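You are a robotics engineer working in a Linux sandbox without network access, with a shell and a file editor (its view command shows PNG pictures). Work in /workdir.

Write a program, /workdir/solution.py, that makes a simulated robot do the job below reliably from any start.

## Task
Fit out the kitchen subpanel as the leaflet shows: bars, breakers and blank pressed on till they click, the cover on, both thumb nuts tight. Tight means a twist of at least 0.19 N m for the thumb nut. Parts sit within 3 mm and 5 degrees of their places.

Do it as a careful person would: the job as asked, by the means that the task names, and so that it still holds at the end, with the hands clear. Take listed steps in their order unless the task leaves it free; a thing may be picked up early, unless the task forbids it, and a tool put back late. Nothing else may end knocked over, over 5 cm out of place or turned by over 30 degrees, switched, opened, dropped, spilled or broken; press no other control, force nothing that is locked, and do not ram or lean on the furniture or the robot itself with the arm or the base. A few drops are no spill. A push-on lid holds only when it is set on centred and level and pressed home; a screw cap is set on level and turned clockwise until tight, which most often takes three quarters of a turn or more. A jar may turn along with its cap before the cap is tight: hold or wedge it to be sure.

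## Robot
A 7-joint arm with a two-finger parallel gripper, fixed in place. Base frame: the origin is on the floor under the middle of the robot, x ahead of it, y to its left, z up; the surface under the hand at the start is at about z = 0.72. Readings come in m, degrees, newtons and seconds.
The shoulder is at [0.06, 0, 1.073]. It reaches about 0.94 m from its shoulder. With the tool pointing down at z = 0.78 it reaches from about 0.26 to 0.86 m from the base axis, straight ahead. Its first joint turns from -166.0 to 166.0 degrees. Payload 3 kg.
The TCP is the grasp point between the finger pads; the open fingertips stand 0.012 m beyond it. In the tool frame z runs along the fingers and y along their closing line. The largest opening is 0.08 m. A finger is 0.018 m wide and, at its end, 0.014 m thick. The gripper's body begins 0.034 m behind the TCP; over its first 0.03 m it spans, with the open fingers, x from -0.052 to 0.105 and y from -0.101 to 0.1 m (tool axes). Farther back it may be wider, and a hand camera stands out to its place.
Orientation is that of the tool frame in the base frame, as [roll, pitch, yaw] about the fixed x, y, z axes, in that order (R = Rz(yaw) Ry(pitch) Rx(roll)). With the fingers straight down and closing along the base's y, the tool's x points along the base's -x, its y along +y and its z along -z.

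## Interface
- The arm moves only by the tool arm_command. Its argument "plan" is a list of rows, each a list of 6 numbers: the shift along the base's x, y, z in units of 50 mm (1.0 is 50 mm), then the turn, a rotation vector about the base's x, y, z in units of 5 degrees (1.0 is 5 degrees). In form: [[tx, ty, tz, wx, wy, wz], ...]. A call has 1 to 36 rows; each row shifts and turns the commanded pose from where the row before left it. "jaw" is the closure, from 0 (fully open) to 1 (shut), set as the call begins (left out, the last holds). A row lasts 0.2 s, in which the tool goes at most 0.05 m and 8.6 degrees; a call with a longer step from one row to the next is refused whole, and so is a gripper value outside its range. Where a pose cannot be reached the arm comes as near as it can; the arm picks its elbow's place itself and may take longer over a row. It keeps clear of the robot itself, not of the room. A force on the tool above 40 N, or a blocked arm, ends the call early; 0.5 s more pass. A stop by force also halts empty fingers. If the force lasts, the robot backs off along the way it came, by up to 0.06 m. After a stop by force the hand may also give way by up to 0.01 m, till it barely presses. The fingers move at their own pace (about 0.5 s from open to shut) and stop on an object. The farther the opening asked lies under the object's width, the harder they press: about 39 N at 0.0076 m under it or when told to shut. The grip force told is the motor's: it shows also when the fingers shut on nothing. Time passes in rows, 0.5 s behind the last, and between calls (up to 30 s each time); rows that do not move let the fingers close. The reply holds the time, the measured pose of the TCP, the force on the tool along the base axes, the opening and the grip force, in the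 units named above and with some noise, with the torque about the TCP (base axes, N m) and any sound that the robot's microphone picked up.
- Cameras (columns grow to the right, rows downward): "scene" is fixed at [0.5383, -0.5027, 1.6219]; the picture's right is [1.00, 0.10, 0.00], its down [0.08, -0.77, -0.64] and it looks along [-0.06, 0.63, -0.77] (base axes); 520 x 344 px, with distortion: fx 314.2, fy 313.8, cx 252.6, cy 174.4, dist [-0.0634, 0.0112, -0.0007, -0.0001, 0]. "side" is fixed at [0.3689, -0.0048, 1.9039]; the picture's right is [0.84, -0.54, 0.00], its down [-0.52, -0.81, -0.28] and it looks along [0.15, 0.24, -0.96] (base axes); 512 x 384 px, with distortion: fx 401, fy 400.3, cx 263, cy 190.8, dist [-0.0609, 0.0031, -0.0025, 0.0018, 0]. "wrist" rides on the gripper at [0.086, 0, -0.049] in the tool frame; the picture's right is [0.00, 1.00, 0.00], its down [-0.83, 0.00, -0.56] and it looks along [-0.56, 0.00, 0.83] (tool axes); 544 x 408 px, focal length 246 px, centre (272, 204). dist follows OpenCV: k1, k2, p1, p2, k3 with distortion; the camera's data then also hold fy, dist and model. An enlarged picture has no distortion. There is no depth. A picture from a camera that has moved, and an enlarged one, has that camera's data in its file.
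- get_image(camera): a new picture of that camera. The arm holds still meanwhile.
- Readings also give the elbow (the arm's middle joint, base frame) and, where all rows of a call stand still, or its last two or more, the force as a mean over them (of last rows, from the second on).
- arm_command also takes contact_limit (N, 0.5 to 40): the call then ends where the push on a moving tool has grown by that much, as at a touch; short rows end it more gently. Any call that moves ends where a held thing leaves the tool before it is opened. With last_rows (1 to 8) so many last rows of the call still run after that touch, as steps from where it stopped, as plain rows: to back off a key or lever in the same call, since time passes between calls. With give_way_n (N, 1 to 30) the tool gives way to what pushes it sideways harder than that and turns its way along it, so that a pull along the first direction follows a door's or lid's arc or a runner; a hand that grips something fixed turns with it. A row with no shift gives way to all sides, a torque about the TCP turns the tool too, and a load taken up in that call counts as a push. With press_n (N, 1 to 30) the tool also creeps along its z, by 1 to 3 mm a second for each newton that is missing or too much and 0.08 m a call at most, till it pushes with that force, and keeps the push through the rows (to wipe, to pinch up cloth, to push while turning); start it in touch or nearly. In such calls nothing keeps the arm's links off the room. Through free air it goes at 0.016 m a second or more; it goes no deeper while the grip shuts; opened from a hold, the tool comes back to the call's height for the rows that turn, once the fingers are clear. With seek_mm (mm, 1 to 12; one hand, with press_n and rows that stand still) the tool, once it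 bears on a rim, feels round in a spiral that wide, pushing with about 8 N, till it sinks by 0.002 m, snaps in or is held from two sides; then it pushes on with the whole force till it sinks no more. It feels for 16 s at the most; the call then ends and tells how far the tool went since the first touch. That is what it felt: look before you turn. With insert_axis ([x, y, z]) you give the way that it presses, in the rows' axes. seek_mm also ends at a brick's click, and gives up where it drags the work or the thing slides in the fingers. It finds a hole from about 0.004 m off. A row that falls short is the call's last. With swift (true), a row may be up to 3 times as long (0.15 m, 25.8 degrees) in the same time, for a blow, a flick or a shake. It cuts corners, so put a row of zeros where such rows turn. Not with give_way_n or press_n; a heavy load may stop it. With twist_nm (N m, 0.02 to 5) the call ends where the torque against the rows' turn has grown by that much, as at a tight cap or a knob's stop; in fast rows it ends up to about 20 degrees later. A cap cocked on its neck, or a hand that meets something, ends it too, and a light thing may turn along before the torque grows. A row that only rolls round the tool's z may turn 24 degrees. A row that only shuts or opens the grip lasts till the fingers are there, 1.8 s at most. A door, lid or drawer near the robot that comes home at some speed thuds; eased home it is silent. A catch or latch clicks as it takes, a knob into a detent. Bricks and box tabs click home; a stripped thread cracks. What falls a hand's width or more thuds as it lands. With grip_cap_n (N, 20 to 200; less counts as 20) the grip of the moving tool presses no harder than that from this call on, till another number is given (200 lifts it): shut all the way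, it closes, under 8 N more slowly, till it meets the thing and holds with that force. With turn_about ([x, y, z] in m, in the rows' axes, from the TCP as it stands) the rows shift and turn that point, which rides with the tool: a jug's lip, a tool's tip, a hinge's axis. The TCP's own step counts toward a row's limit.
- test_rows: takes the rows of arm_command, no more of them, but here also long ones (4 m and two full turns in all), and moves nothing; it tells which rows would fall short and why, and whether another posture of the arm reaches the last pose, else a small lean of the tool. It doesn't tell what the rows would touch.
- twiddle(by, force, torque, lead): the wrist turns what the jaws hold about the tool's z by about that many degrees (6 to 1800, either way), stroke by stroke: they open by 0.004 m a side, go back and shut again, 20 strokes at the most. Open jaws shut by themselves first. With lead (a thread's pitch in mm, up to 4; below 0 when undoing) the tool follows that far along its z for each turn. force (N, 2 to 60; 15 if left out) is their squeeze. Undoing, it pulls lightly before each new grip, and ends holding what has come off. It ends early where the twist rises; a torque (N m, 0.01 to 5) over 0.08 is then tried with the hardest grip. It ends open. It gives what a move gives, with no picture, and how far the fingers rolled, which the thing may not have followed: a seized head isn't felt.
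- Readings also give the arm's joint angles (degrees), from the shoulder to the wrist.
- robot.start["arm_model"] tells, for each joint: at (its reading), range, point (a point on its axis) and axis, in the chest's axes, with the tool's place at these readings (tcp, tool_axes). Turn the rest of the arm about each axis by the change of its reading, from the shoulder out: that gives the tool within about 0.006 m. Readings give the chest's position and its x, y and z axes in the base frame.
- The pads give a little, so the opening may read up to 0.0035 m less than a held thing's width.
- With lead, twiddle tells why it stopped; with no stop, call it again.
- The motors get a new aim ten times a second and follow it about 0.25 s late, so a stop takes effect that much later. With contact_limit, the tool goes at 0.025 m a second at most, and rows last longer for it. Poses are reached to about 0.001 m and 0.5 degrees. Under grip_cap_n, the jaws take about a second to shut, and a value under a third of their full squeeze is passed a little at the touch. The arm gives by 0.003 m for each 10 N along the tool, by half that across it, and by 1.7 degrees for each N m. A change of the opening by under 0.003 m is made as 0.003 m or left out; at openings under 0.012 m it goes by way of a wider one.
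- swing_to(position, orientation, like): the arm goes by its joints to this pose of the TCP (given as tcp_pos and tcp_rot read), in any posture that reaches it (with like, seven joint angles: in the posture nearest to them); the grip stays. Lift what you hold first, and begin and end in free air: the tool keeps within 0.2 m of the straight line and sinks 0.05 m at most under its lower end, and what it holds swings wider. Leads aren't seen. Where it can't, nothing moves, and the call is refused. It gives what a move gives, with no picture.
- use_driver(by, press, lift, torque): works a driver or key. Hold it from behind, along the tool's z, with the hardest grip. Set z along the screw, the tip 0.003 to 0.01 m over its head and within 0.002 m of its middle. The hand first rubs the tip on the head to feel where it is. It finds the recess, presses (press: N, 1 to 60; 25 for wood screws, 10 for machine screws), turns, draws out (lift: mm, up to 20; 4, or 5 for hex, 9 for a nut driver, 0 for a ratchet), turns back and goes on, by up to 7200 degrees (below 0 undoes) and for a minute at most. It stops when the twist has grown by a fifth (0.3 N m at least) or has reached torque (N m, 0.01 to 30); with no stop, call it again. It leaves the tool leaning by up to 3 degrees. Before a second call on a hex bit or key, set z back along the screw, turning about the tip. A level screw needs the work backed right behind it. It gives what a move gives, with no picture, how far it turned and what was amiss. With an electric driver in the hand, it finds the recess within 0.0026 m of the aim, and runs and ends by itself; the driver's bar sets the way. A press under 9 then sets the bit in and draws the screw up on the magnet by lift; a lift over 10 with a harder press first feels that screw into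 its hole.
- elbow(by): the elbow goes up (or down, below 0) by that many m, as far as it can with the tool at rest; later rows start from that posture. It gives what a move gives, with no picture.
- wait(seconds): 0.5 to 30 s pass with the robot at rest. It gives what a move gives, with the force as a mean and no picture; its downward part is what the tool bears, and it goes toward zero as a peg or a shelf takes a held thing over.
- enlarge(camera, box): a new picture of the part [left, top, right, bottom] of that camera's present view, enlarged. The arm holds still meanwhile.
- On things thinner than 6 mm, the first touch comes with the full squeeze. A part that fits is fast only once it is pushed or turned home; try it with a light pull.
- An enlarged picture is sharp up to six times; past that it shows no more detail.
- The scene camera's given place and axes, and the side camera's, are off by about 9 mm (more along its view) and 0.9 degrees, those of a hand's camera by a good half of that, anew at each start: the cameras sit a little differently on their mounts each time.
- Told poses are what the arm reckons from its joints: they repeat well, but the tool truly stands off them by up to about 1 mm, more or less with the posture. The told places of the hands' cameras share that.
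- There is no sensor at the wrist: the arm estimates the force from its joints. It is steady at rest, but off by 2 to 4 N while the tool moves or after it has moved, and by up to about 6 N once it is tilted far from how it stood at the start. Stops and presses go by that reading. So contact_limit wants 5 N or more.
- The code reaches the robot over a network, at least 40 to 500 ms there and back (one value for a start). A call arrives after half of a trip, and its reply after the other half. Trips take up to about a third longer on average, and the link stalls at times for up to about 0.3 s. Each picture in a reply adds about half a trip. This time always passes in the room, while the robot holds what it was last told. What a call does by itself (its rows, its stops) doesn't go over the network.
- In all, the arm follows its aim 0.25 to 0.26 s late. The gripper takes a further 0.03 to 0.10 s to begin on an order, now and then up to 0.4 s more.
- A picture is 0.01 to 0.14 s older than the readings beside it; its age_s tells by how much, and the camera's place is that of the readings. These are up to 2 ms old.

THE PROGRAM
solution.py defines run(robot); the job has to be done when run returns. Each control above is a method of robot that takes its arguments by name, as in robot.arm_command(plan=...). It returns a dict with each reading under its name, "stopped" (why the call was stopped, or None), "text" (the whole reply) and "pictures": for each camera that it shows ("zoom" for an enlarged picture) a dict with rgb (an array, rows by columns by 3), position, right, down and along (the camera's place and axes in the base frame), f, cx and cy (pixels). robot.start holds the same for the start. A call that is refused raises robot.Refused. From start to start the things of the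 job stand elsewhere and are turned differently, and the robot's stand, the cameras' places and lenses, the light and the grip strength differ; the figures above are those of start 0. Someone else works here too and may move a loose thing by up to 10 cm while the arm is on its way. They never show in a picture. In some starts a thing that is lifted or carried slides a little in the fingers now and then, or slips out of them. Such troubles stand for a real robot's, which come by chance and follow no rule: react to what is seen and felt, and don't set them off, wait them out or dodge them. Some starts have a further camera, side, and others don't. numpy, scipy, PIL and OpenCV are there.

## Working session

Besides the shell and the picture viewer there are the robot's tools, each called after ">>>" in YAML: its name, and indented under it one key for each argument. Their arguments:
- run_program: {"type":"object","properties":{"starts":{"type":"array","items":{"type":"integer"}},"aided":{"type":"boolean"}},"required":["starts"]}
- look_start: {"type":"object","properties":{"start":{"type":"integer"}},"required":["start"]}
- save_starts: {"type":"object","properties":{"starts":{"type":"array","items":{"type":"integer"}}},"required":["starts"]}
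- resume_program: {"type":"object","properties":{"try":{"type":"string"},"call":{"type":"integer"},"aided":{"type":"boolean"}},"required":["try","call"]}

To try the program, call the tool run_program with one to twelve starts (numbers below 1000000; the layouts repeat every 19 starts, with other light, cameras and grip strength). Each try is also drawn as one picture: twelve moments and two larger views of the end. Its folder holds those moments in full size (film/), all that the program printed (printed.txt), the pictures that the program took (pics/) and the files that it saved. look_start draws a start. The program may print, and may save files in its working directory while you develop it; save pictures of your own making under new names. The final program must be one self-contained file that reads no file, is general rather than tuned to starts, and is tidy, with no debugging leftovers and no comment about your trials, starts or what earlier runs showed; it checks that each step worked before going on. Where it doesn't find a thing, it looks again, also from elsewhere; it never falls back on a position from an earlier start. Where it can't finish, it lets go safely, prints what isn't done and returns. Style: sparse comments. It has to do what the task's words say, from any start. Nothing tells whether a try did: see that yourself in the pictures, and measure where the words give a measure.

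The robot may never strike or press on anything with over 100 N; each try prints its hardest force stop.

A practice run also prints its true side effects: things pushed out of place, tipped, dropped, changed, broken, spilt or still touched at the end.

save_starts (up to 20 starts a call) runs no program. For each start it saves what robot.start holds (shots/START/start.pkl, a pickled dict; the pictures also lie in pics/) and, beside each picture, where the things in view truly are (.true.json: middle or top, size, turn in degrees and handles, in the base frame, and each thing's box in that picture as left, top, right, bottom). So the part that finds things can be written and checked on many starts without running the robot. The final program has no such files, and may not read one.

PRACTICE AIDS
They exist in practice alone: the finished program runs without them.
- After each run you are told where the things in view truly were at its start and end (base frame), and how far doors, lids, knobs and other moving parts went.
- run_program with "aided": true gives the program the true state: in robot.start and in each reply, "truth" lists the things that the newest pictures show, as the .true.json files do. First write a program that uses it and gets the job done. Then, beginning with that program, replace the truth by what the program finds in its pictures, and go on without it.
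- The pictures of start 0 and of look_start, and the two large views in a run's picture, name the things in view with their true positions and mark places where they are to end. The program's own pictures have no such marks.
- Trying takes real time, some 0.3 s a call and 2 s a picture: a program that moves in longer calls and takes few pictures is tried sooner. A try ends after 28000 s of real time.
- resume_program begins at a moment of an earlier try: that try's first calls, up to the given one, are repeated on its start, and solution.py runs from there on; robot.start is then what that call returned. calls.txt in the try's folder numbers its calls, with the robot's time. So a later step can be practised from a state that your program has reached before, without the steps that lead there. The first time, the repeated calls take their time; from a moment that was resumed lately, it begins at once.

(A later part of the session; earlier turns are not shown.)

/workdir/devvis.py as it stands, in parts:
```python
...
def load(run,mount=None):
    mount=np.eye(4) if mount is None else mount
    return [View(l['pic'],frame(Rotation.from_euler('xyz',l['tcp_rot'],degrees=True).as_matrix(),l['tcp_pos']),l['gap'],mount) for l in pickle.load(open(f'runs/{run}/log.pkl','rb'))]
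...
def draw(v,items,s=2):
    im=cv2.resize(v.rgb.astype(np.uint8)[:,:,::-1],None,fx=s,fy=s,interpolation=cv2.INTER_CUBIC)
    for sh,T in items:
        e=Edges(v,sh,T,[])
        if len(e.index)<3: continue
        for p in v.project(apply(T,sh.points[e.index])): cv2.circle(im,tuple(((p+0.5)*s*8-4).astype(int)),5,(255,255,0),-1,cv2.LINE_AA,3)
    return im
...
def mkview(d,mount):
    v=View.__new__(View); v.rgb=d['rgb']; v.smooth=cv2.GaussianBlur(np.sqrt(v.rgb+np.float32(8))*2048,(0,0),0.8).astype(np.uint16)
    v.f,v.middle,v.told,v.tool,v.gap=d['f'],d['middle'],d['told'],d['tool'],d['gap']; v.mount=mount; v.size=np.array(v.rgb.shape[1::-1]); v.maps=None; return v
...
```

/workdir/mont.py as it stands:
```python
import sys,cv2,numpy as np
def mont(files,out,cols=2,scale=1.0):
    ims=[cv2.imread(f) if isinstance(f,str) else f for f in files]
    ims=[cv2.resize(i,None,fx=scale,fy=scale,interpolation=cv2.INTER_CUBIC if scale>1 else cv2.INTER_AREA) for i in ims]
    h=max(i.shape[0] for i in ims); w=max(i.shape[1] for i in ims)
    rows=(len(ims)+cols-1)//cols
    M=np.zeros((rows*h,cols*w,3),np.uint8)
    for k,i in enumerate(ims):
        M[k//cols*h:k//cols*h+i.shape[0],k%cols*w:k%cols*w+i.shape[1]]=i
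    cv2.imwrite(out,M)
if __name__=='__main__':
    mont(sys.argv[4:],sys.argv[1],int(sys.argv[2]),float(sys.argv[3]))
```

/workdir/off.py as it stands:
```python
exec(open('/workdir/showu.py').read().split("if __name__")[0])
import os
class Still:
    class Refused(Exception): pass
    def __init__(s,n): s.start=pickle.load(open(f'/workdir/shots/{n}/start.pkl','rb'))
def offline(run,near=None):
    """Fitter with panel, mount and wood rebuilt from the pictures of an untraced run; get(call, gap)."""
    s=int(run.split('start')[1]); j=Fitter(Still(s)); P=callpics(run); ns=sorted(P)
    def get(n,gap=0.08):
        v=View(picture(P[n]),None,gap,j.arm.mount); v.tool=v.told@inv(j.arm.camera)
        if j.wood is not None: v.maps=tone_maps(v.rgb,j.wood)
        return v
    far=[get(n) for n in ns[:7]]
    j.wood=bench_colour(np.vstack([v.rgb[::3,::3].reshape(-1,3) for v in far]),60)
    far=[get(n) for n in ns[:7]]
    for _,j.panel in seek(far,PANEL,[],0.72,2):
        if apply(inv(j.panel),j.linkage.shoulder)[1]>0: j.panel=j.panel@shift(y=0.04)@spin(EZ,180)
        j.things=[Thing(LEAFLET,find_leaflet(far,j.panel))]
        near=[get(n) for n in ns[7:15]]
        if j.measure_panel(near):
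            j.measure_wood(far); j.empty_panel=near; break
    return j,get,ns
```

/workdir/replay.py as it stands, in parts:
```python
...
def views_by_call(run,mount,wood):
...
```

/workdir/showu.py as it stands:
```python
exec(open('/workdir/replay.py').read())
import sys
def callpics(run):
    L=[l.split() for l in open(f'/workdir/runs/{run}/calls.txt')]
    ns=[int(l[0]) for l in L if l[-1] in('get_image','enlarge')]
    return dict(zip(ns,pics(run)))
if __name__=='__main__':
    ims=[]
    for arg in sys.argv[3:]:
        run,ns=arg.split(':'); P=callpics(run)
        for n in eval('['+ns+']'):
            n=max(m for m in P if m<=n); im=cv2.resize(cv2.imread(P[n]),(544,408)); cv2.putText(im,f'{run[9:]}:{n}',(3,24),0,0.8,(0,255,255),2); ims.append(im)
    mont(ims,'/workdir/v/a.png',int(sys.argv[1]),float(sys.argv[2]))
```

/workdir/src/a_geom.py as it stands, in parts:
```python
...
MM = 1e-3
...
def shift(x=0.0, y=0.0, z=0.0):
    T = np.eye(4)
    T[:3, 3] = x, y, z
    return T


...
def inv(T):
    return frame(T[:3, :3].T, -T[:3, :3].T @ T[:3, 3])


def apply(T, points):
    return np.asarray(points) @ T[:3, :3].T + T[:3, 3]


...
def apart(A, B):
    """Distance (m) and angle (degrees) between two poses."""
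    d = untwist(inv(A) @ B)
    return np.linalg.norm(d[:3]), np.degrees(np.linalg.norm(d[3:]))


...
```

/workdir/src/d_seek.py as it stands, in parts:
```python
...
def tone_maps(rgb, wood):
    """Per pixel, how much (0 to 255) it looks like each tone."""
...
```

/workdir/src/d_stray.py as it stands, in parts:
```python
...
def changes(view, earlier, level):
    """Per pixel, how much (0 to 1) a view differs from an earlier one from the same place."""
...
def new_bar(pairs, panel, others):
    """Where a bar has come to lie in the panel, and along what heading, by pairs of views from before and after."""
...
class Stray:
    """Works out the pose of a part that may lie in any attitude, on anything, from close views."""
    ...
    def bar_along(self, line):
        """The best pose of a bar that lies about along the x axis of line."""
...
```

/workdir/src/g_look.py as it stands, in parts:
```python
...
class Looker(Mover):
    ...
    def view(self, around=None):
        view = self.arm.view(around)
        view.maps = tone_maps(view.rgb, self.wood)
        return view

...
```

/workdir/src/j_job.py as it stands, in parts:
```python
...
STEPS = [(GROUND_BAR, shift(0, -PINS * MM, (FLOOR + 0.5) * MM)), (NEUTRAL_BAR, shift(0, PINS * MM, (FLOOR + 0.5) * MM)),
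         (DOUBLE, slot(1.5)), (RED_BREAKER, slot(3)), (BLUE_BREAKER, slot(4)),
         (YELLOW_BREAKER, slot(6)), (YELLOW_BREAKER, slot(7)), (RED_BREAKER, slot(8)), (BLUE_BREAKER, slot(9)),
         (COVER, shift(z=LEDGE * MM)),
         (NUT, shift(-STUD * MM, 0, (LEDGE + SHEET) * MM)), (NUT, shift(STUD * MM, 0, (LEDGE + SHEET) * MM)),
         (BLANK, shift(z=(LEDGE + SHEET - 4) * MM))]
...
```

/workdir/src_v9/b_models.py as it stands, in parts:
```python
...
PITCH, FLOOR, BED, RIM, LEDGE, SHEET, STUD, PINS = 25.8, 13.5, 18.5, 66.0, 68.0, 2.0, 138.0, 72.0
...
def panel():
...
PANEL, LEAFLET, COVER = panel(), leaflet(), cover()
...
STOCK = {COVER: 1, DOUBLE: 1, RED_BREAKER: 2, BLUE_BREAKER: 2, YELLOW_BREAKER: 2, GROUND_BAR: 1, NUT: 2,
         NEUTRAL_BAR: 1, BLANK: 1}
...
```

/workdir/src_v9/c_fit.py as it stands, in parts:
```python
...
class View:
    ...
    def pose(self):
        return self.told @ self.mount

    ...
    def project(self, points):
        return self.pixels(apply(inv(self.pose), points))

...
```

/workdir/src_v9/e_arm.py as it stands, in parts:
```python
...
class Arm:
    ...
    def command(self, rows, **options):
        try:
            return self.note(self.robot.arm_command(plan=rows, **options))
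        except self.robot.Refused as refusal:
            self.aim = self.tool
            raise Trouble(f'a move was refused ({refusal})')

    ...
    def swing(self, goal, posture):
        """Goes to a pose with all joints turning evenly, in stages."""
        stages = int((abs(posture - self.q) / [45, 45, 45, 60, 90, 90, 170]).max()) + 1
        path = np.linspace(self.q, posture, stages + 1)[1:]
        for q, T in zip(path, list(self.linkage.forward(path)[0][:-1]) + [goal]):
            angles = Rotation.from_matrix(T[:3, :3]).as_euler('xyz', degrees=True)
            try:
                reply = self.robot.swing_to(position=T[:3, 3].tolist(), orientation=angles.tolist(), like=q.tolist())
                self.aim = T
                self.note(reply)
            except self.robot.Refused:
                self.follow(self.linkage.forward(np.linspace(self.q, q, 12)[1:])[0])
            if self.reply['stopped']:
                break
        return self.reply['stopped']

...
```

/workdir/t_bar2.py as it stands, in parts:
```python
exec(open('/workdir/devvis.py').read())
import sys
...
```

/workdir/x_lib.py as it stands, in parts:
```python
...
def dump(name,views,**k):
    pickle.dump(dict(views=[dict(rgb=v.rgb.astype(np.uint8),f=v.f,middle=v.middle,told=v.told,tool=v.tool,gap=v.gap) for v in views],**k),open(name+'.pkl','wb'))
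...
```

```bash
cd /workdir; cat t_box.py; grep -l "examine.* \(neu\|gro\) " runs/*/trace.txt | while read f; do echo $f; grep "examine.* \(neu\|gro\) " $f | cut -c1-120 | head -8; done
```

```text
exec(open('/workdir/replay.py').read())
import sys
KINDS={k.name:k for k in list(STOCK)+[LEAFLET]}
def exworld(run,n):
    D=pickle.load(open(f'runs/{run}/ex_{n}.pkl','rb')); j=Fitter(Fake(int(run.split('start')[1]))); j.panel=D['panel']; j.arm.mount[:]=D['mount']
    for name,T,f in D['things']: j.things.append(Thing(KINDS[name],T)); j.things[-1].fitted=f
    t=Thing(KINDS[D['kind']],D['pose'],True); j.things.append(t); return j,t
if __name__=='__main__':
    for n in (117,139,249):
        j,t=exworld('035_start17',n); print(tw(inv(j.panel)@t.pose))
        G=j.any_grips_on(t); ob=j.obstacles(t); print(len(G),'grips')
        R=[(ob.hand_room(t.pose@g.pose,g.gap,.012)*1e3,ob.hand_room(t.pose@g.pose,g.width+.005,.012)*1e3,g.width*1e3,g.cost,((inv(j.panel)@t.pose@g.pose)[2,3])*1e3,np.degrees(np.arccos(-(t.pose@g.pose)[2,2]))) for g in G]
        print(np.array(sorted(R,reverse=True)[:6]).round(1))
        steep=[g for g in G if (t.pose@g.pose)[2,2]<-.85]; S=[rolled(g,a) for g in steep for a in (-7,7,-13,13,-20,20)]
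        R=[(ob.hand_room(t.pose@g.pose,g.gap,.012)*1e3,ob.hand_room(t.pose@g.pose,g.width+.005,.012)*1e3,g.width*1e3,g.cost,((inv(j.panel)@t.pose@g.pose)[2,3])*1e3,np.degrees(np.arccos(-(t.pose@g.pose)[2,2]))) for g in S]
        print(len(steep)); print(np.array(sorted(R,reverse=True)[:6]).round(1))
runs/031_start13/trace.txt
  examine True gro [-361.   60.] rest1 z 11 up [-0.01 -0.03 -1.  ] astray True cpu 5 n338
  examine True gro [-361.   60.] rest1 z 11 up [ 0.    0.04 -1.  ] astray True cpu 7 n344
  examine True gro [-362.   60.] rest1 z 11 up [ 0.01  0.03 -1.  ] astray True cpu 5 n350
  examine True gro [-368.   61.] rest1 z 11 up [ 0.   -0.04 -1.  ] astray True cpu 8 n356
runs/031_start15/trace.txt
  examine True gro [-279.   -7.] rest1 z 7 up [ 0.    0.99 -0.17] astray False cpu 6 n273
  examine True gro [-207. -126.] rest1 z 7 up [ 0.    0.99 -0.17] astray False cpu 6 n332
runs/031_start17/trace.txt
  examine True gro [-498.   48.] rest1 z 7 up [ 0.    0.99 -0.17] astray False cpu 5 n297
  examine True gro [-239.   35.] rest0 z 10 up [0. 0. 1.] astray False cpu 8 n339
  examine True gro [-348.   39.] rest1 z 10 up [ 0.  0. -1.] astray True cpu 8 n386
  examine True gro [-348.   39.] rest1 z 11 up [ 0.   -0.03 -1.  ] astray True cpu 5 n392
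  examine True gro [-348.   39.] rest1 z 11 up [-0.    0.03 -1.  ] astray True cpu 5 n398
  examine True gro [-348.   39.] rest1 z 11 up [ 0.   -0.03 -1.  ] astray True cpu 6 n404
  examine True gro [-349.   37.] rest1 z 11 up [-0.01  0.   -1.  ] astray True cpu 7 n464
runs/031_start18/trace.txt
  examine True gro [385. -11.] rest0 z 10 up [0. 0. 1.] astray False cpu 9 n279
  examine True gro [387. -11.] rest0 z 10 up [0. 0. 1.] astray False cpu 11 n308
runs/033_start3/trace.txt
  examine True gro [ -1. -55.] rest1 z 21 up [ 0.    0.98 -0.18] astray True cpu 7 n114
  examine True gro [ -1. -54.] rest1 z 21 up [-0.    0.99 -0.16] astray True cpu 6 n130
  examine True gro [ -1. -54.] rest1 z 21 up [-0.    0.99 -0.15] astray True cpu 6 n146
  examine True gro [ -1. -54.] rest1 z 21 up [-0.    0.99 -0.15] astray True cpu 7 n163
  examine True gro [ -1. -54.] rest1 z 21 up [-0.    0.99 -0.16] astray True cpu 7 n178
  examine True gro [ -1. -54.] rest1 z 21 up [-0.    0.99 -0.15] astray True cpu 7 n194
  examine True gro [ -1. -54.] rest1 z 21 up [-0.    0.99 -0.15] astray True cpu 6 n210
runs/033_start4/trace.txt
  examine True gro [-12.  -8.] rest1 z 28 up [ 0.    0.99 -0.15] astray True cpu 6 n151
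  examine True gro [-12.  -9.] rest1 z 27 up [ 0.    0.99 -0.16] astray True cpu 7 n165
  examine True gro [-12.  -9.] rest1 z 27 up [ 0.    0.99 -0.16] astray True cpu 7 n179
  examine True gro [-12.  -8.] rest1 z 27 up [ 0.    0.99 -0.16] astray True cpu 7 n193
  examine True gro [-12.  -8.] rest1 z 27 up [ 0.    0.99 -0.16] astray True cpu 7 n207
  examine True gro [ 576. -130.] rest1 z 7 up [ 0.    0.99 -0.17] astray False cpu 5 n231
  examine True gro [  8. -99.] rest0 z 34 up [-0.01 -0.79  0.61] astray True cpu 10 n271
  examine True gro [  8. -98.] rest0 z 37 up [-0.    0.67  0.74] astray True cpu 9 n284
runs/033_start5/trace.txt
  examine False gro [-57. -68.] rest0 z 33 up [0. 0. 1.] astray True cpu 0 n142
  examine True gro [ 10. -67.] rest1 z 28 up [-0.    0.99 -0.11] astray True cpu 9 n206
  examine False gro [ 10. -67.] rest1 z 28 up [-0.    0.99 -0.11] astray True cpu 0 n217
  examine False gro [-56. -69.] rest0 z 32 up [0. 0. 1.] astray True cpu 0 n249
  examine True gro [ -5. -71.] rest0 z 31 up [-0.02  0.57  0.82] astray True cpu 9 n313
  examine True gro [  3. -75.] rest1 z 34 up [-0.    0.04 -1.  ] astray True cpu 9 n323
  examine True gro [ -1. -71.] rest0 z 24 up [ 0.  -0.8  0.6] astray True cpu 8 n333
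  examine True gro [-10. -74.] rest0 z 38 up [-0.09 -0.08  0.99] astray True cpu 11 n345
runs/033_start6/trace.txt
  examine True gro [ 71. -18.] rest0 z 31 up [ 0.   -0.23  0.97] astray True cpu 11 n95
  examine False neu [-189. -144.] rest0 z 44 up [0. 0. 1.] astray True cpu 9 n101
  examine True gro [-369.   -3.] rest0 z 10 up [0. 0. 1.] astray False cpu 5 n127
  examine False neu [  -5. -237.] rest0 z 37 up [0. 0. 1.] astray True cpu 17 n152
  examine True gro [-34. -83.] rest0 z 25 up [0.   0.18 0.98] astray True cpu 9 n240
  examine False gro [-34. -83.] rest0 z 25 up [0.   0.18 0.98] astray True cpu 0 n252
  examine False gro [-128.  -74.] rest0 z 117 up [0. 0. 1.] astray True cpu 0 n287
  examine True gro [-34. -83.] rest0 z 25 up [-0.    0.18  0.98] astray True cpu 9 n349
runs/033_start7/trace.txt
  examine True gro [  4. -70.] rest0 z 31 up [0.01 0.5  0.86] astray True cpu 9 n97
  examine True gro [ -0. -73.] rest0 z 26 up [-0.    0.17  0.99] astray True cpu 9 n107
  examine True gro [-549.   96.] rest0 z 10 up [0. 0. 1.] astray False cpu 7 n130
  examine True gro [ -1. -53.] rest0 z 31 up [ 0.02 -0.95 -0.31] astray True cpu 10 n159
  examine True gro [-12. -57.] rest0 z 24 up [-0.01 -0.21  0.98] astray True cpu 11 n171
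  examine True gro [-521.   96.] rest0 z 10 up [0. 0. 1.] astray False cpu 7 n194
  examine False neu [ 78. 254.] rest1 z 8 up [-0.    0.99 -0.17] astray True cpu 0 n261
  examine False neu [298. 106.] rest1 z 7 up [ 0.    0.99 -0.17] astray True cpu 0 n271
runs/035_start17/trace.txt
  examine True gro [ 14. -74.] rest1 z 24 up [-0.    0.97  0.26] astray True cpu 9 n117
  examine True gro [  4. -70.] rest0 z 24 up [ 0.   -0.97  0.26] astray True cpu 17 n139
  examine True gro [  4. -70.] rest0 z 24 up [ 0.   -0.97  0.25] astray True cpu 16 n161
  examine True gro [ 14. -75.] rest1 z 24 up [-0.    0.97  0.24] astray True cpu 9 n183
  examine True gro [  4. -70.] rest0 z 24 up [-0.   -0.96  0.28] astray True cpu 16 n205
  examine True gro [  4. -70.] rest0 z 24 up [ 0.   -0.97  0.24] astray True cpu 17 n227
  examine True gro [  4. -71.] rest0 z 24 up [ 0.01 -0.98  0.21] astray True cpu 16 n249
runs/035_start2/trace.txt
  examine True gro [  0. -72.] rest0 z 25 up [-0.    0.02  1.  ] astray True cpu 17 n103
  examine True gro [ 578. -135.] rest1 z 12 up [-0.05  0.99  0.12] astray True cpu 7 n125
  examine True gro [ 578. -135.] rest0 z 13 up [ 0.01 -0.99  0.11] astray True cpu 8 n135
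  examine True gro [ 572. -134.] rest0 z 10 up [0. 0. 1.] astray False cpu 5 n145
  examine False neu [338. -30.] rest0 z 10 up [ 0. -0.  1.] astray True cpu 0 n231
  examine True neu [ -1. -14.] rest0 z 29 up [0.02 0.04 1.  ] astray True cpu 17 n250
  examine True neu [ 575. -130.] rest0 z 11 up [-0.01 -0.1   0.99] astray True cpu 9 n272
  examine True neu [599. -78.] rest0 z 10 up [0. 0. 1.] astray False cpu 7 n291
runs/035_start3/trace.txt
  examine True gro [  0. -72.] rest0 z 25 up [-0.    0.01  1.  ] astray True cpu 17 n114
  examine True gro [-327.  118.] rest0 z 10 up [0. 0. 1.] astray False cpu 8 n135
  examine False neu [ 14. 289.] rest1 z 7 up [-0.    0.99 -0.17] astray True cpu 0 n199
  examine True neu [ -3. -20.] rest1 z 30 up [-0.01  0.97  0.24] astray True cpu 12 n224
  examine True neu [-326.  119.] rest1 z 7 up [ 0.    0.99 -0.17] astray False cpu 6 n245
runs/035_start5/trace.txt
  examine True gro [  0. -11.] rest0 z 29 up [-0.01  0.03  1.  ] astray True cpu 17 n135
  examine True gro [63. -5.] rest0 z 29 up [0. 0. 1.] astray True cpu 16 n166
  examine True gro [511. -86.] rest0 z 15 up [-0.01 -0.51  0.86] astray True cpu 7 n188
  examine True gro [525. -81.] rest0 z 10 up [0. 0. 1.] astray False cpu 4 n198
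  examine False neu [ 65. 270.] rest0 z 10 up [ 0. -0.  1.] astray True cpu 0 n261
  examine False neu [218. 193.] rest1 z 7 up [ 0.    0.99 -0.17] astray True cpu 0 n271
  examine True neu [-45.  60.] rest1 z 24 up [-0.   -0.08 -1.  ] astray True cpu 6 n296
  examine False neu [375. -80.] rest1 z 44 up [ 0.    0.65 -0.76] astray True cpu 0 n320
runs/035_start6/trace.txt
  examine True gro [-94.  -5.] rest1 z 30 up [ 0.   -0.03 -1.  ] astray True cpu 10 n108
  examine True gro [-397.  -73.] rest1 z 7 up [ 0.    0.99 -0.17] astray False cpu 5 n130
  examine True neu [ 2. -2.] rest0 z 29 up [ 0.02 -0.03  1.  ] astray True cpu 19 n228
  examine True neu [-525.   70.] rest0 z 10 up [0. 0. 1.] astray False cpu 9 n251
runs/035_start9/trace.txt
  examine True gro [0. 8.] rest1 z 30 up [-0. -0. -1.] astray True cpu 17 n113
  examine True gro [-578. -168.] rest1 z 7 up [ 0.    0.99 -0.17] astray False cpu 5 n136
  examine True neu [59. 36.] rest1 z 32 up [-0.    0.89  0.46] astray True cpu 11 n230
  examine True neu [-574. -132.] rest1 z 7 up [ 0.    0.99 -0.17] astray False cpu 5 n252
runs/037_start16/trace.txt
  examine True gro [-407.  124.] rest1 z 7 up [ 0.    0.99 -0.17] astray False cpu 5 n85
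runs/037_start7/trace.txt
  examine True neu [-11. -21.] rest0 z 28 up [-0.   -0.99 -0.15] astray True cpu 7 n171
runs/038_start10/trace.txt
  examine False gro [ 0. -0.] rest0 z 6 up [0. 0. 1.] astray True cpu 2 n120
  examine True gro [-399.  -13.] rest0 z 10 up [0. 0. 1.] astray False cpu 6 n127
  examine True gro [-338.  -63.] rest1 z 7 up [ 0.    0.99 -0.17] astray False cpu 5 n147
runs/038_start13/trace.txt
  examine True neu [-411.  185.] rest1 z 11 up [-0.    0.06 -1.  ] astray True cpu 6 n129
  examine True neu [-288.   -2.] rest1 z 7 up [ 0.    0.99 -0.17] astray False cpu 5 n150
runs/038_start7/trace.txt
  examine False gro [ 0. -0.] rest0 z 6 up [0. 0. 1.] astray True cpu 2 n101
  examine True gro [-464.  -51.] rest0 z 10 up [0. 0. 1.] astray False cpu 5 n108
runs/038_start8/trace.txt
  examine True neu [-434.  177.] rest1 z 7 up [ 0.    0.99 -0.17] astray False cpu 5 n235
runs/039_start48/trace.txt
  examine True gro [-397.  -50.] rest1 z 7 up [ 0.    0.99 -0.17] astray False cpu 6 n93
  examine True gro [ -6. -49.] rest1 z 34 up [0.08 1.   0.06] astray True cpu 8 n145
  examine False gro [-0. -0.] rest0 z 6 up [0. 0. 1.] astray True cpu 2 n186
  examine True gro [355.   2.] rest1 z 7 up [ 0.    0.99 -0.17] astray True cpu 6 n192
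  examine True gro [576. -31.] rest1 z 7 up [ 0.    0.99 -0.17] astray False cpu 6 n214
runs/040_start1007/trace.txt
  examine True gro [-335. -118.] rest1 z 7 up [ 0.    0.99 -0.17] astray False cpu 5 n90
runs/040_start54/trace.txt
  examine False gro [-0.  0.] rest0 z 6 up [0. 0. 1.] astray True cpu 2 n112
  examine True gro [-404.   95.] rest0 z 10 up [0. 0. 1.] astray False cpu 7 n118
  examine True gro [-406.  137.] rest1 z 7 up [ 0.    0.99 -0.17] astray False cpu 5 n138
runs/041_start55/trace.txt
  examine True gro [ -2. -16.] rest1 z 27 up [ 0.    0.99 -0.13] astray True cpu 7 n115
  examine True gro [-524.   44.] rest1 z 7 up [ 0.    0.99 -0.17] astray False cpu 5 n140
runs/041_start7/trace.txt
  examine True gro [-462.  -32.] rest1 z 11 up [ 0.    0.77 -0.64] astray True cpu 5 n87
  examine True gro [-465.  -29.] rest1 z 7 up [ 0.    0.99 -0.17] astray False cpu 5 n100
runs/041_start8/trace.txt
  examine True gro [-349.  -20.] rest1 z 7 up [ 0.    0.99 -0.17] astray False cpu 5 n161
```

```bash
cd /workdir; cat > t_pairs.py <<'EOF'
exec(open('/workdir/off.py').read())
KINDS={k.name:k for k in list(STOCK)+[LEAFLET]}
CASES='035_start17:117 035_start17:139 035_start2:103 035_start2:250 035_start3:114 035_start3:224 035_start5:135 035_start5:166 035_start5:296 035_start6:108 035_start6:228 035_start9:113 035_start9:230 037_start7:171 038_start10:120 038_start7:101 039_start48:145 039_start48:186 040_start54:112 041_start55:115'.split()
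out=[]
def pack(v): return dict(rgb=v.rgb,f=v.f,middle=v.middle,told=v.told,tool=v.tool,gap=v.gap)
for c in CASES:
    run,n=c.split(':'); D=pickle.load(open(f'runs/{run}/ex_{n}.pkl','rb'))
    get,ns=views_by_call(run,D['mount'],D['wood'])
    early=[get(m) for m in ns[7:15]]; late=[get(m) for m in ns if m<=int(n)][-8:]
    pairs=[(e,v) for v in late for e in early if apart(e.told,v.told)[0]<3e-3 and apart(e.told,v.told)[1]<2]
    print(c,D['kind'],len(pairs))
    out.append(dict(name=c,kind=D['kind'],panel=D['panel'],mount=D['mount'],wood=D['wood'],things=D['things'],pose=D['pose'],pairs=[(pack(e),pack(v)) for e,v in pairs]))
j,get,ns=offline('042_start2008')
pairs=list(zip(j.empty_panel,[get(n) for n in [130,132,134,136,138,140,142,144]]))
out.append(dict(name='2008',kind='neutral bar',panel=j.panel,mount=j.arm.mount,wood=j.wood,things=[('ground bar',j.panel@STEPS[0][1],True)],pose=j.panel@shift(-3.5e-3,54.7e-3,13.5e-3),pairs=[(pack(e),pack(v)) for e,v in pairs]))
pickle.dump(out,open('v/pairs.pkl','wb'))
EOF
python3 t_pairs.py
```

```text
035_start17:117 ground bar 7
035_start17:139 ground bar 8
035_start2:103 ground bar 7
035_start2:250 neutral bar 7
035_start3:114 ground bar 7
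035_start3:224 neutral bar 7
035_start5:135 ground bar 7
035_start5:166 ground bar 7
035_start5:296 neutral bar 7
035_start6:108 ground bar 8
035_start6:228 neutral bar 8
035_start9:113 ground bar 8
035_start9:230 neutral bar 8
037_start7:171 neutral bar 8
038_start10:120 ground bar 7
038_start7:101 ground bar 8
039_start48:145 ground bar 7
039_start48:186 ground bar 7
040_start54:112 ground bar 7
041_start55:115 ground bar 7
```

```bash
cd /workdir; cat > t_pairs2.py <<'EOF'
exec(open('/workdir/devvis.py').read())
import sys
KINDS={k.name:k for k in list(STOCK)+[LEAFLET]}
mode=sys.argv[1]; sel=eval(sys.argv[2]) if len(sys.argv)>2 else slice(None)
_ch=changes
def closed(view,earlier,level):
    c=_ch(view,earlier,level); k=int(7*MM*view.f/(view.pose[2,3]-level))|1
    return cv2.morphologyEx(c.astype(np.float32),cv2.MORPH_CLOSE,cv2.getStructuringElement(cv2.MORPH_ELLIPSE,(k,k)))
if mode!='old': changes=closed
ims=[]
for D in pickle.load(open('v/pairs.pkl','rb'))[sel]:
    pairs=[(mkview(e,D['mount']),mkview(v,D['mount'])) for e,v in D['pairs']]; panel=D['panel']; kind=KINDS[D['kind']]
    others=[(PANEL.bulk,panel)]+[(KINDS[n].bulk,T) for n,T,f in D['things']]
    for e,v in pairs:
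        v.maps=tone_maps(v.rgb,D['wood'])
        if mode=='mask': v.maps=(v.maps*changes(v,e,panel[2,3]+FLOOR*MM)[...,None]).astype(np.uint8)
    st,line=new_bar(pairs,panel,others); t0=time.process_time()
    sc,T=Stray([v for _,v in pairs],kind,others,panel[2,3]).bar_along(line)
    c=apply(inv(panel)@T,kind.shape.centre)*1e3
    was=None if D['pose'] is None else ((apply(inv(panel)@D['pose'],kind.shape.centre)*1e3).round(),D['pose'][2,:3].round(2))
    print(f"{D['name']:18s} {kind.name[:3]} st {st:.2f} line {(inv(panel)@line)[:3,3]*1e3} score {sc:.2f} c {c.round()} up {T[2,:3].round(2)} was {was} {time.process_time()-t0:.0f}s",flush=True)
    v=pairs[len(pairs)//2-1][1]; im=draw(v,[(kind.shape,T)],2); u=((v.project(apply(T,kind.shape.centre)[None])[0])*2).astype(int).clip([220,165],[1088-220,816-165])
    im=im[u[1]-165:u[1]+165,u[0]-220:u[0]+220].copy(); cv2.putText(im,D['name'],(3,20),0,0.7,(0,255,255),2); ims.append(im)
mont(ims,f'v/p_{mode}.png',5,0.8)
EOF
(python3 t_pairs2.py old > v/old.txt &  python3 t_pairs2.py mask > v/mask.txt; wait); cat v/old.txt | sed 's/array//g'; echo; cat v/mask.txt | sed 's/was.*//'
```

```text
035_start17:117    gro st 0.72 line [ 15. -69.  26.] score 0.86 c [ 14. -74.  24.] up [-0.    0.97  0.26] was (([ 14., -74.,  24.]), ([-0.  ,  0.97,  0.26])) 8s
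035_start17:139    gro st 0.74 line [ 18. -72.  26.] score 0.84 c [ 14. -75.  24.] up [0.   0.97 0.25] was (([  4., -70.,  24.]), ([ 0.  , -0.97,  0.26])) 8s
035_start2:103     gro st 0.70 line [  0. -69.  20.] score 0.63 c [  0. -72.  25.] up [-0.    0.02  1.  ] was (([  0., -72.,  25.]), ([-0.  ,  0.02,  1.  ])) 15s
035_start2:250     neu st 0.74 line [ 0. -9. 20.] score 0.74 c [ -1. -14.  29.] up [0.02 0.04 1.  ] was (([ -1., -14.,  29.]), ([0.02, 0.04, 1.  ])) 15s
035_start3:114     gro st 0.70 line [  3. -69.  20.] score 0.66 c [  0. -72.  25.] up [-0.    0.01  1.  ] was (([  0., -72.,  25.]), ([-0.  ,  0.01,  1.  ])) 15s
035_start3:224     neu st 0.75 line [ -3. -15.  26.] score 0.91 c [ -3. -20.  30.] up [-0.01  0.97  0.24] was (([ -3., -20.,  30.]), ([-0.01,  0.97,  0.24])) 10s
035_start5:135     gro st 0.72 line [-0. -6. 26.] score 0.64 c [  0. -11.  29.] up [-0.01  0.03  1.  ] was (([  0., -11.,  29.]), ([-0.01,  0.03,  1.  ])) 14s
035_start5:166     gro st 0.67 line [63. -0. 26.] score 0.58 c [63. -5. 29.] up [-0. -0.  1.] was (([63., -5., 29.]), ([0., 0., 1.])) 15s
035_start5:296     neu st 0.72 line [-45.  63.  26.] score 0.84 c [-45.  60.  24.] up [-0.   -0.08 -1.  ] was (([-45.,  60.,  24.]), ([-0.  , -0.08, -1.  ])) 5s
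035_start6:108     gro st 0.74 line [-93.  -3.  32.] score 0.85 c [-94.  -5.  30.] up [ 0.   -0.02 -1.  ] was (([-94.,  -5.,  30.]), ([ 0.  , -0.03, -1.  ])) 10s
035_start6:228     neu st 0.74 line [ 3.  0. 26.] score 0.76 c [ 2. -2. 29.] up [ 0.02 -0.03  1.  ] was (([ 2., -2., 29.]), ([ 0.02, -0.03,  1.  ])) 17s
035_start9:113     gro st 0.78 line [ 0. 12. 26.] score 0.77 c [ 0.  8. 30.] up [-0. -0. -1.] was (([ 0.,  8., 30.]), ([-0., -0., -1.])) 14s
035_start9:230     neu st 0.76 line [60. 36. 32.] score 0.83 c [59. 36. 32.] up [-0.    0.89  0.46] was (([59., 36., 32.]), ([-0.  ,  0.89,  0.46])) 9s
037_start7:171     neu st 0.76 line [-12. -21.  32.] score 0.92 c [-11. -21.  28.] up [-0.   -0.99 -0.15] was (([-11., -21.,  28.]), ([-0.  , -0.99, -0.15])) 6s
038_start10:120    gro st 0.01 line [-51. -42.  32.] score 0.14 c [-52. -43.  32.] up [-0.    0.14 -0.99] was None 14s
038_start7:101     gro st 0.02 line [42. 39. 26.] score 0.36 c [45. 21. 29.] up [-0.    0.08 -1.  ] was None 15s
039_start48:145    gro st 0.74 line [ -6. -48.  26.] score 0.82 c [ -6. -49.  34.] up [0.08 1.   0.06] was (([ -6., -49.,  34.]), ([0.08, 1.  , 0.06])) 5s
039_start48:186    gro st 0.01 line [-57. -42.  26.] score 0.19 c [-53. -51.  25.] up [ 0.   -0.27 -0.96] was None 13s
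040_start54:112    gro st 0.02 line [45. 39. 26.] score 0.28 c [51. 33. 28.] up [ 0.   -0.21 -0.98] was None 14s
041_start55:115    gro st 0.75 line [ -3. -12.  20.] score 1.01 c [ -2. -16.  27.] up [ 0.    0.99 -0.13] was (([ -2., -16.,  27.]), ([ 0.  ,  0.99, -0.13])) 5s
2008               neu st 0.43 line [-3. 66. 20.] score 0.64 c [ 7. 55. 24.] up [-0.    0.02  1.  ] was (([-3., 55., 24.]), ([-0., -0.,  1.])) 15s

035_start17:117    gro st 0.73 line [ 18. -72.  26.] score 0.85 c [ 14. -74.  24.] up [-0.    0.97  0.25] 
035_start17:139    gro st 0.76 line [ 18. -72.  26.] score 0.83 c [ 14. -75.  24.] up [0.   0.97 0.25] 
035_start2:103     gro st 0.75 line [  0. -69.  20.] score 0.63 c [  0. -72.  25.] up [-0.    0.03  1.  ] 
035_start2:250     neu st 0.75 line [ 0. -9. 20.] score 0.77 c [ -1. -14.  30.] up [0.01 0.04 1.  ] 
035_start3:114     gro st 0.75 line [  3. -69.  20.] score 0.66 c [  0. -72.  25.] up [-0.    0.01  1.  ] 
035_start3:224     neu st 0.76 line [ -0. -15.  26.] score 0.93 c [ -3. -20.  30.] up [-0.01  0.97  0.24] 
035_start5:135     gro st 0.74 line [ 0. -6. 20.] score 0.64 c [  0. -11.  29.] up [-0.01  0.03  1.  ] 
035_start5:166     gro st 0.72 line [63. -0. 26.] score 0.58 c [63. -5. 29.] up [-0. -0.  1.] 
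035_start5:296     neu st 0.73 line [-42.  63.  26.] score 0.89 c [-45.  60.  24.] up [-0.   -0.08 -1.  ] 
035_start6:108     gro st 0.75 line [-93.  -3.  26.] score 0.85 c [-94.  -5.  30.] up [-0.   -0.03 -1.  ] 
035_start6:228     neu st 0.76 line [ 3.  0. 26.] score 0.77 c [ 2. -2. 29.] up [ 0.02 -0.03  1.  ] 
035_start9:113     gro st 0.78 line [ 0. 12. 26.] score 0.77 c [ 0.  8. 30.] up [-0. -0. -1.] 
035_start9:230     neu st 0.78 line [60. 36. 26.] score 0.86 c [59. 36. 32.] up [-0.    0.89  0.46] 
037_start7:171     neu st 0.78 line [-12. -18.  20.] score 0.93 c [-11. -21.  28.] up [ 0.   -0.99 -0.13] 
038_start10:120    gro st 0.01 line [-54. -42.  26.] score 0.14 c [-42. -44.  33.] up [-0.04  0.13 -0.99] 
038_start7:101     gro st 0.04 line [-57. -42.  26.] score 0.16 c [-49. -49.  26.] up [-0.   -0.33 -0.94] 
039_start48:145    gro st 0.75 line [ -6. -45.  26.] score 0.81 c [ -6. -49.  34.] up [0.06 1.   0.06] 
039_start48:186    gro st 0.02 line [-57. -42.  26.] score 0.19 c [-53. -51.  25.] up [ 0.   -0.27 -0.96] 
040_start54:112    gro st 0.02 line [45. 39. 26.] score 0.22 c [48. 33. 30.] up [-0.   -0.05 -1.  ] 
041_start55:115    gro st 0.76 line [ -3. -15.  20.] score 1.02 c [ -2. -16.  27.] up [ 0.    0.99 -0.13] 
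2008               neu st 0.54 line [-3. 63. 20.] score 0.70 c [-3. 55. 23.] up [-0.02  0.03  1.  ] 
```

```bash
cd /workdir; awk '{print $1,$2,$4}' runs/042_start2006/calls.txt | sed -n 430,646p | sed 's/arm_command/A/; s/swing_to/S/; s/get_image/IMG/; s/enlarge/ZOOM/' | paste -sd',' | fold -w 220
```

```text
430 986.5 S,431 987.0 ZOOM,432 990.4 S,433 990.9 ZOOM,434 994.0 S,435 994.6 ZOOM,436 1017.5 A,437 1020.9 S,438 1021.5 IMG,439 1023.0 A,440 1026.3 A,441 1027.6 A,442 1030.9 A,443 1032.2 A,444 1033.8 A,445 1037.0 A,446 103
8.6 A,447 1040.1 A,448 1043.0 S,449 1045.8 S,450 1047.5 A,451 1049.0 A,452 1051.2 S,453 1051.8 IMG,454 1054.1 S,455 1054.6 ZOOM,456 1057.2 S,457 1057.7 ZOOM,458 1060.8 S,459 1061.4 ZOOM,460 1074.1 S,461 1074.6 IMG,462 10
75.5 ZOOM,463 1078.0 A,464 1081.8 S,465 1082.4 IMG,466 1083.9 A,467 1086.9 A,468 1088.8 A,469 1090.5 A,470 1092.5 A,471 1095.2 S,472 1095.8 IMG,473 1098.5 S,474 1099.0 IMG,475 1102.8 S,476 1103.3 ZOOM,477 1106.5 S,478 11
07.1 ZOOM,479 1122.9 S,480 1123.5 IMG,481 1124.3 ZOOM,482 1126.8 A,483 1130.0 S,484 1130.5 IMG,485 1132.3 A,486 1135.4 A,487 1137.2 A,488 1139.0 A,489 1140.9 A,490 1143.0 S,491 1147.3 A,492 1148.5 A,493 1149.0 ZOOM,494 1
153.2 A,495 1155.1 A,496 1156.7 A,497 1158.9 A,498 1161.2 S,499 1161.8 IMG,500 1162.6 ZOOM,501 1164.6 A,502 1167.2 S,503 1167.7 IMG,504 1169.3 A,505 1172.3 A,506 1174.1 A,507 1175.9 A,508 1177.8 A,509 1181.1 S,510 1184.3
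 S,511 1185.6 A,512 1186.1 ZOOM,513 1190.3 A,514 1190.8 ZOOM,515 1192.5 A,516 1195.7 A,517 1197.9 A,518 1200.2 A,519 1201.4 A,520 1203.6 A,521 1206.1 A,522 1207.8 A,523 1211.1 S,524 1214.7 S,525 1215.9 A,526 1219.0 A,527
 1220.8 A,528 1223.1 A,529 1225.3 A,530 1227.6 A,531 1229.9 A,532 1231.1 A,533 1233.4 A,534 1235.7 A,535 1237.3 A,536 1238.9 S,537 1240.1 A,538 1243.2 A,539 1245.0 A,540 1247.2 A,541 1249.5 A,542 1251.8 A,543 1254.0 A,54
4 1255.2 A,545 1257.3 A,546 1259.7 A,547 1261.4 A,548 1262.7 S,549 1264.0 A,550 1267.0 A,551 1269.3 A,552 1271.6 A,553 1273.8 A,554 1276.0 A,555 1278.3 A,556 1279.5 A,557 1281.8 A,558 1284.0 A,559 1285.9 A,560 1287.8 S,5
61 1289.0 A,562 1290.2 A,563 1293.5 A,564 1295.2 A,565 1296.7 A,566 1298.4 A,567 1300.1 A,568 1301.4 S,569 1302.8 A,570 1304.1 A,571 1307.3 A,572 1309.0 A,573 1310.6 A,574 1312.0 A,575 1313.6 A,576 1314.9 S,577 1316.2 A,
578 1317.4 A,579 1320.5 A,580 1322.2 A,581 1323.7 A,582 1325.1 A,583 1326.7 A,584 1328.1 S,585 1329.4 A,586 1330.7 A,587 1333.9 A,588 1335.5 A,589 1336.9 A,590 1338.3 A,591 1340.0 A,592 1341.5 A,593 1342.8 A,594 1344.9 A
,595 1346.4 A,596 1347.8 A,597 1349.4 A,598 1351.1 A,599 1352.5 S,600 1353.7 A,601 1354.9 A,602 1357.9 A,603 1359.6 A,604 1361.0 A,605 1362.6 A,606 1364.2 A,607 1365.5 S,608 1366.8 A,609 1368.1 A,610 1371.2 A,611 1372.8 
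A,612 1374.2 A,613 1375.6 A,614 1377.3 A,615 1378.7 S,616 1380.1 A,617 1381.4 A,618 1384.5 A,619 1386.2 A,620 1387.6 A,621 1389.1 A,622 1390.8 A,623 1392.1 S,624 1393.3 A,625 1394.5 A,626 1397.6 A,627 1399.0 A,628 1400.5
 A,629 1402.0 A,630 1403.6 A,631 1405.0 S,632 1406.2 A,633 1407.5 A,634 1410.7 A,635 1412.3 A,636 1413.7 A,637 1415.7 A,638 1417.4 A,639 1418.7 S,640 1420.0 A,641 1421.2 A,642 1424.4 A,643 1426.1 A,644 1427.5 A,645 1428.
9 A,646 1431.2 S
```

View /workdir/runs/042_start2006/film.png

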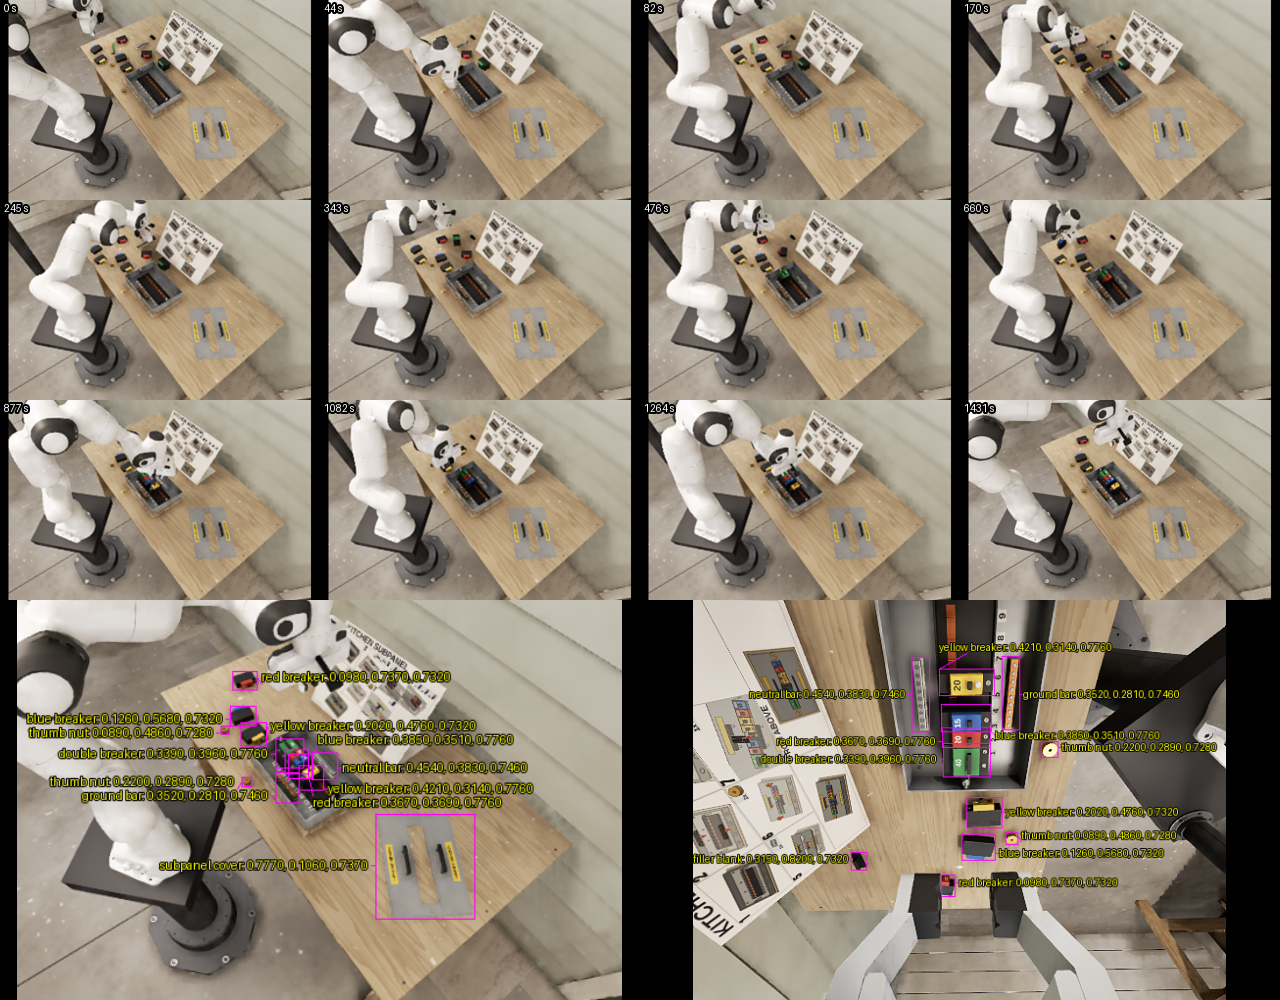

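```bash
cd /workdir; python3 showu.py 4 0.8 042_start2006:431,438,453,455,465,472,474,484,493,499,503,512,514; ls runs/042_start2006/film
```

```text
00_0s.png
01_44s.png
02_82s.png
03_170s.png
04_245s.png
05_343s.png
06_476s.png
07_660s.png
08_877s.png
09_1082s.png
10_1264s.png
11_1431s.png
```

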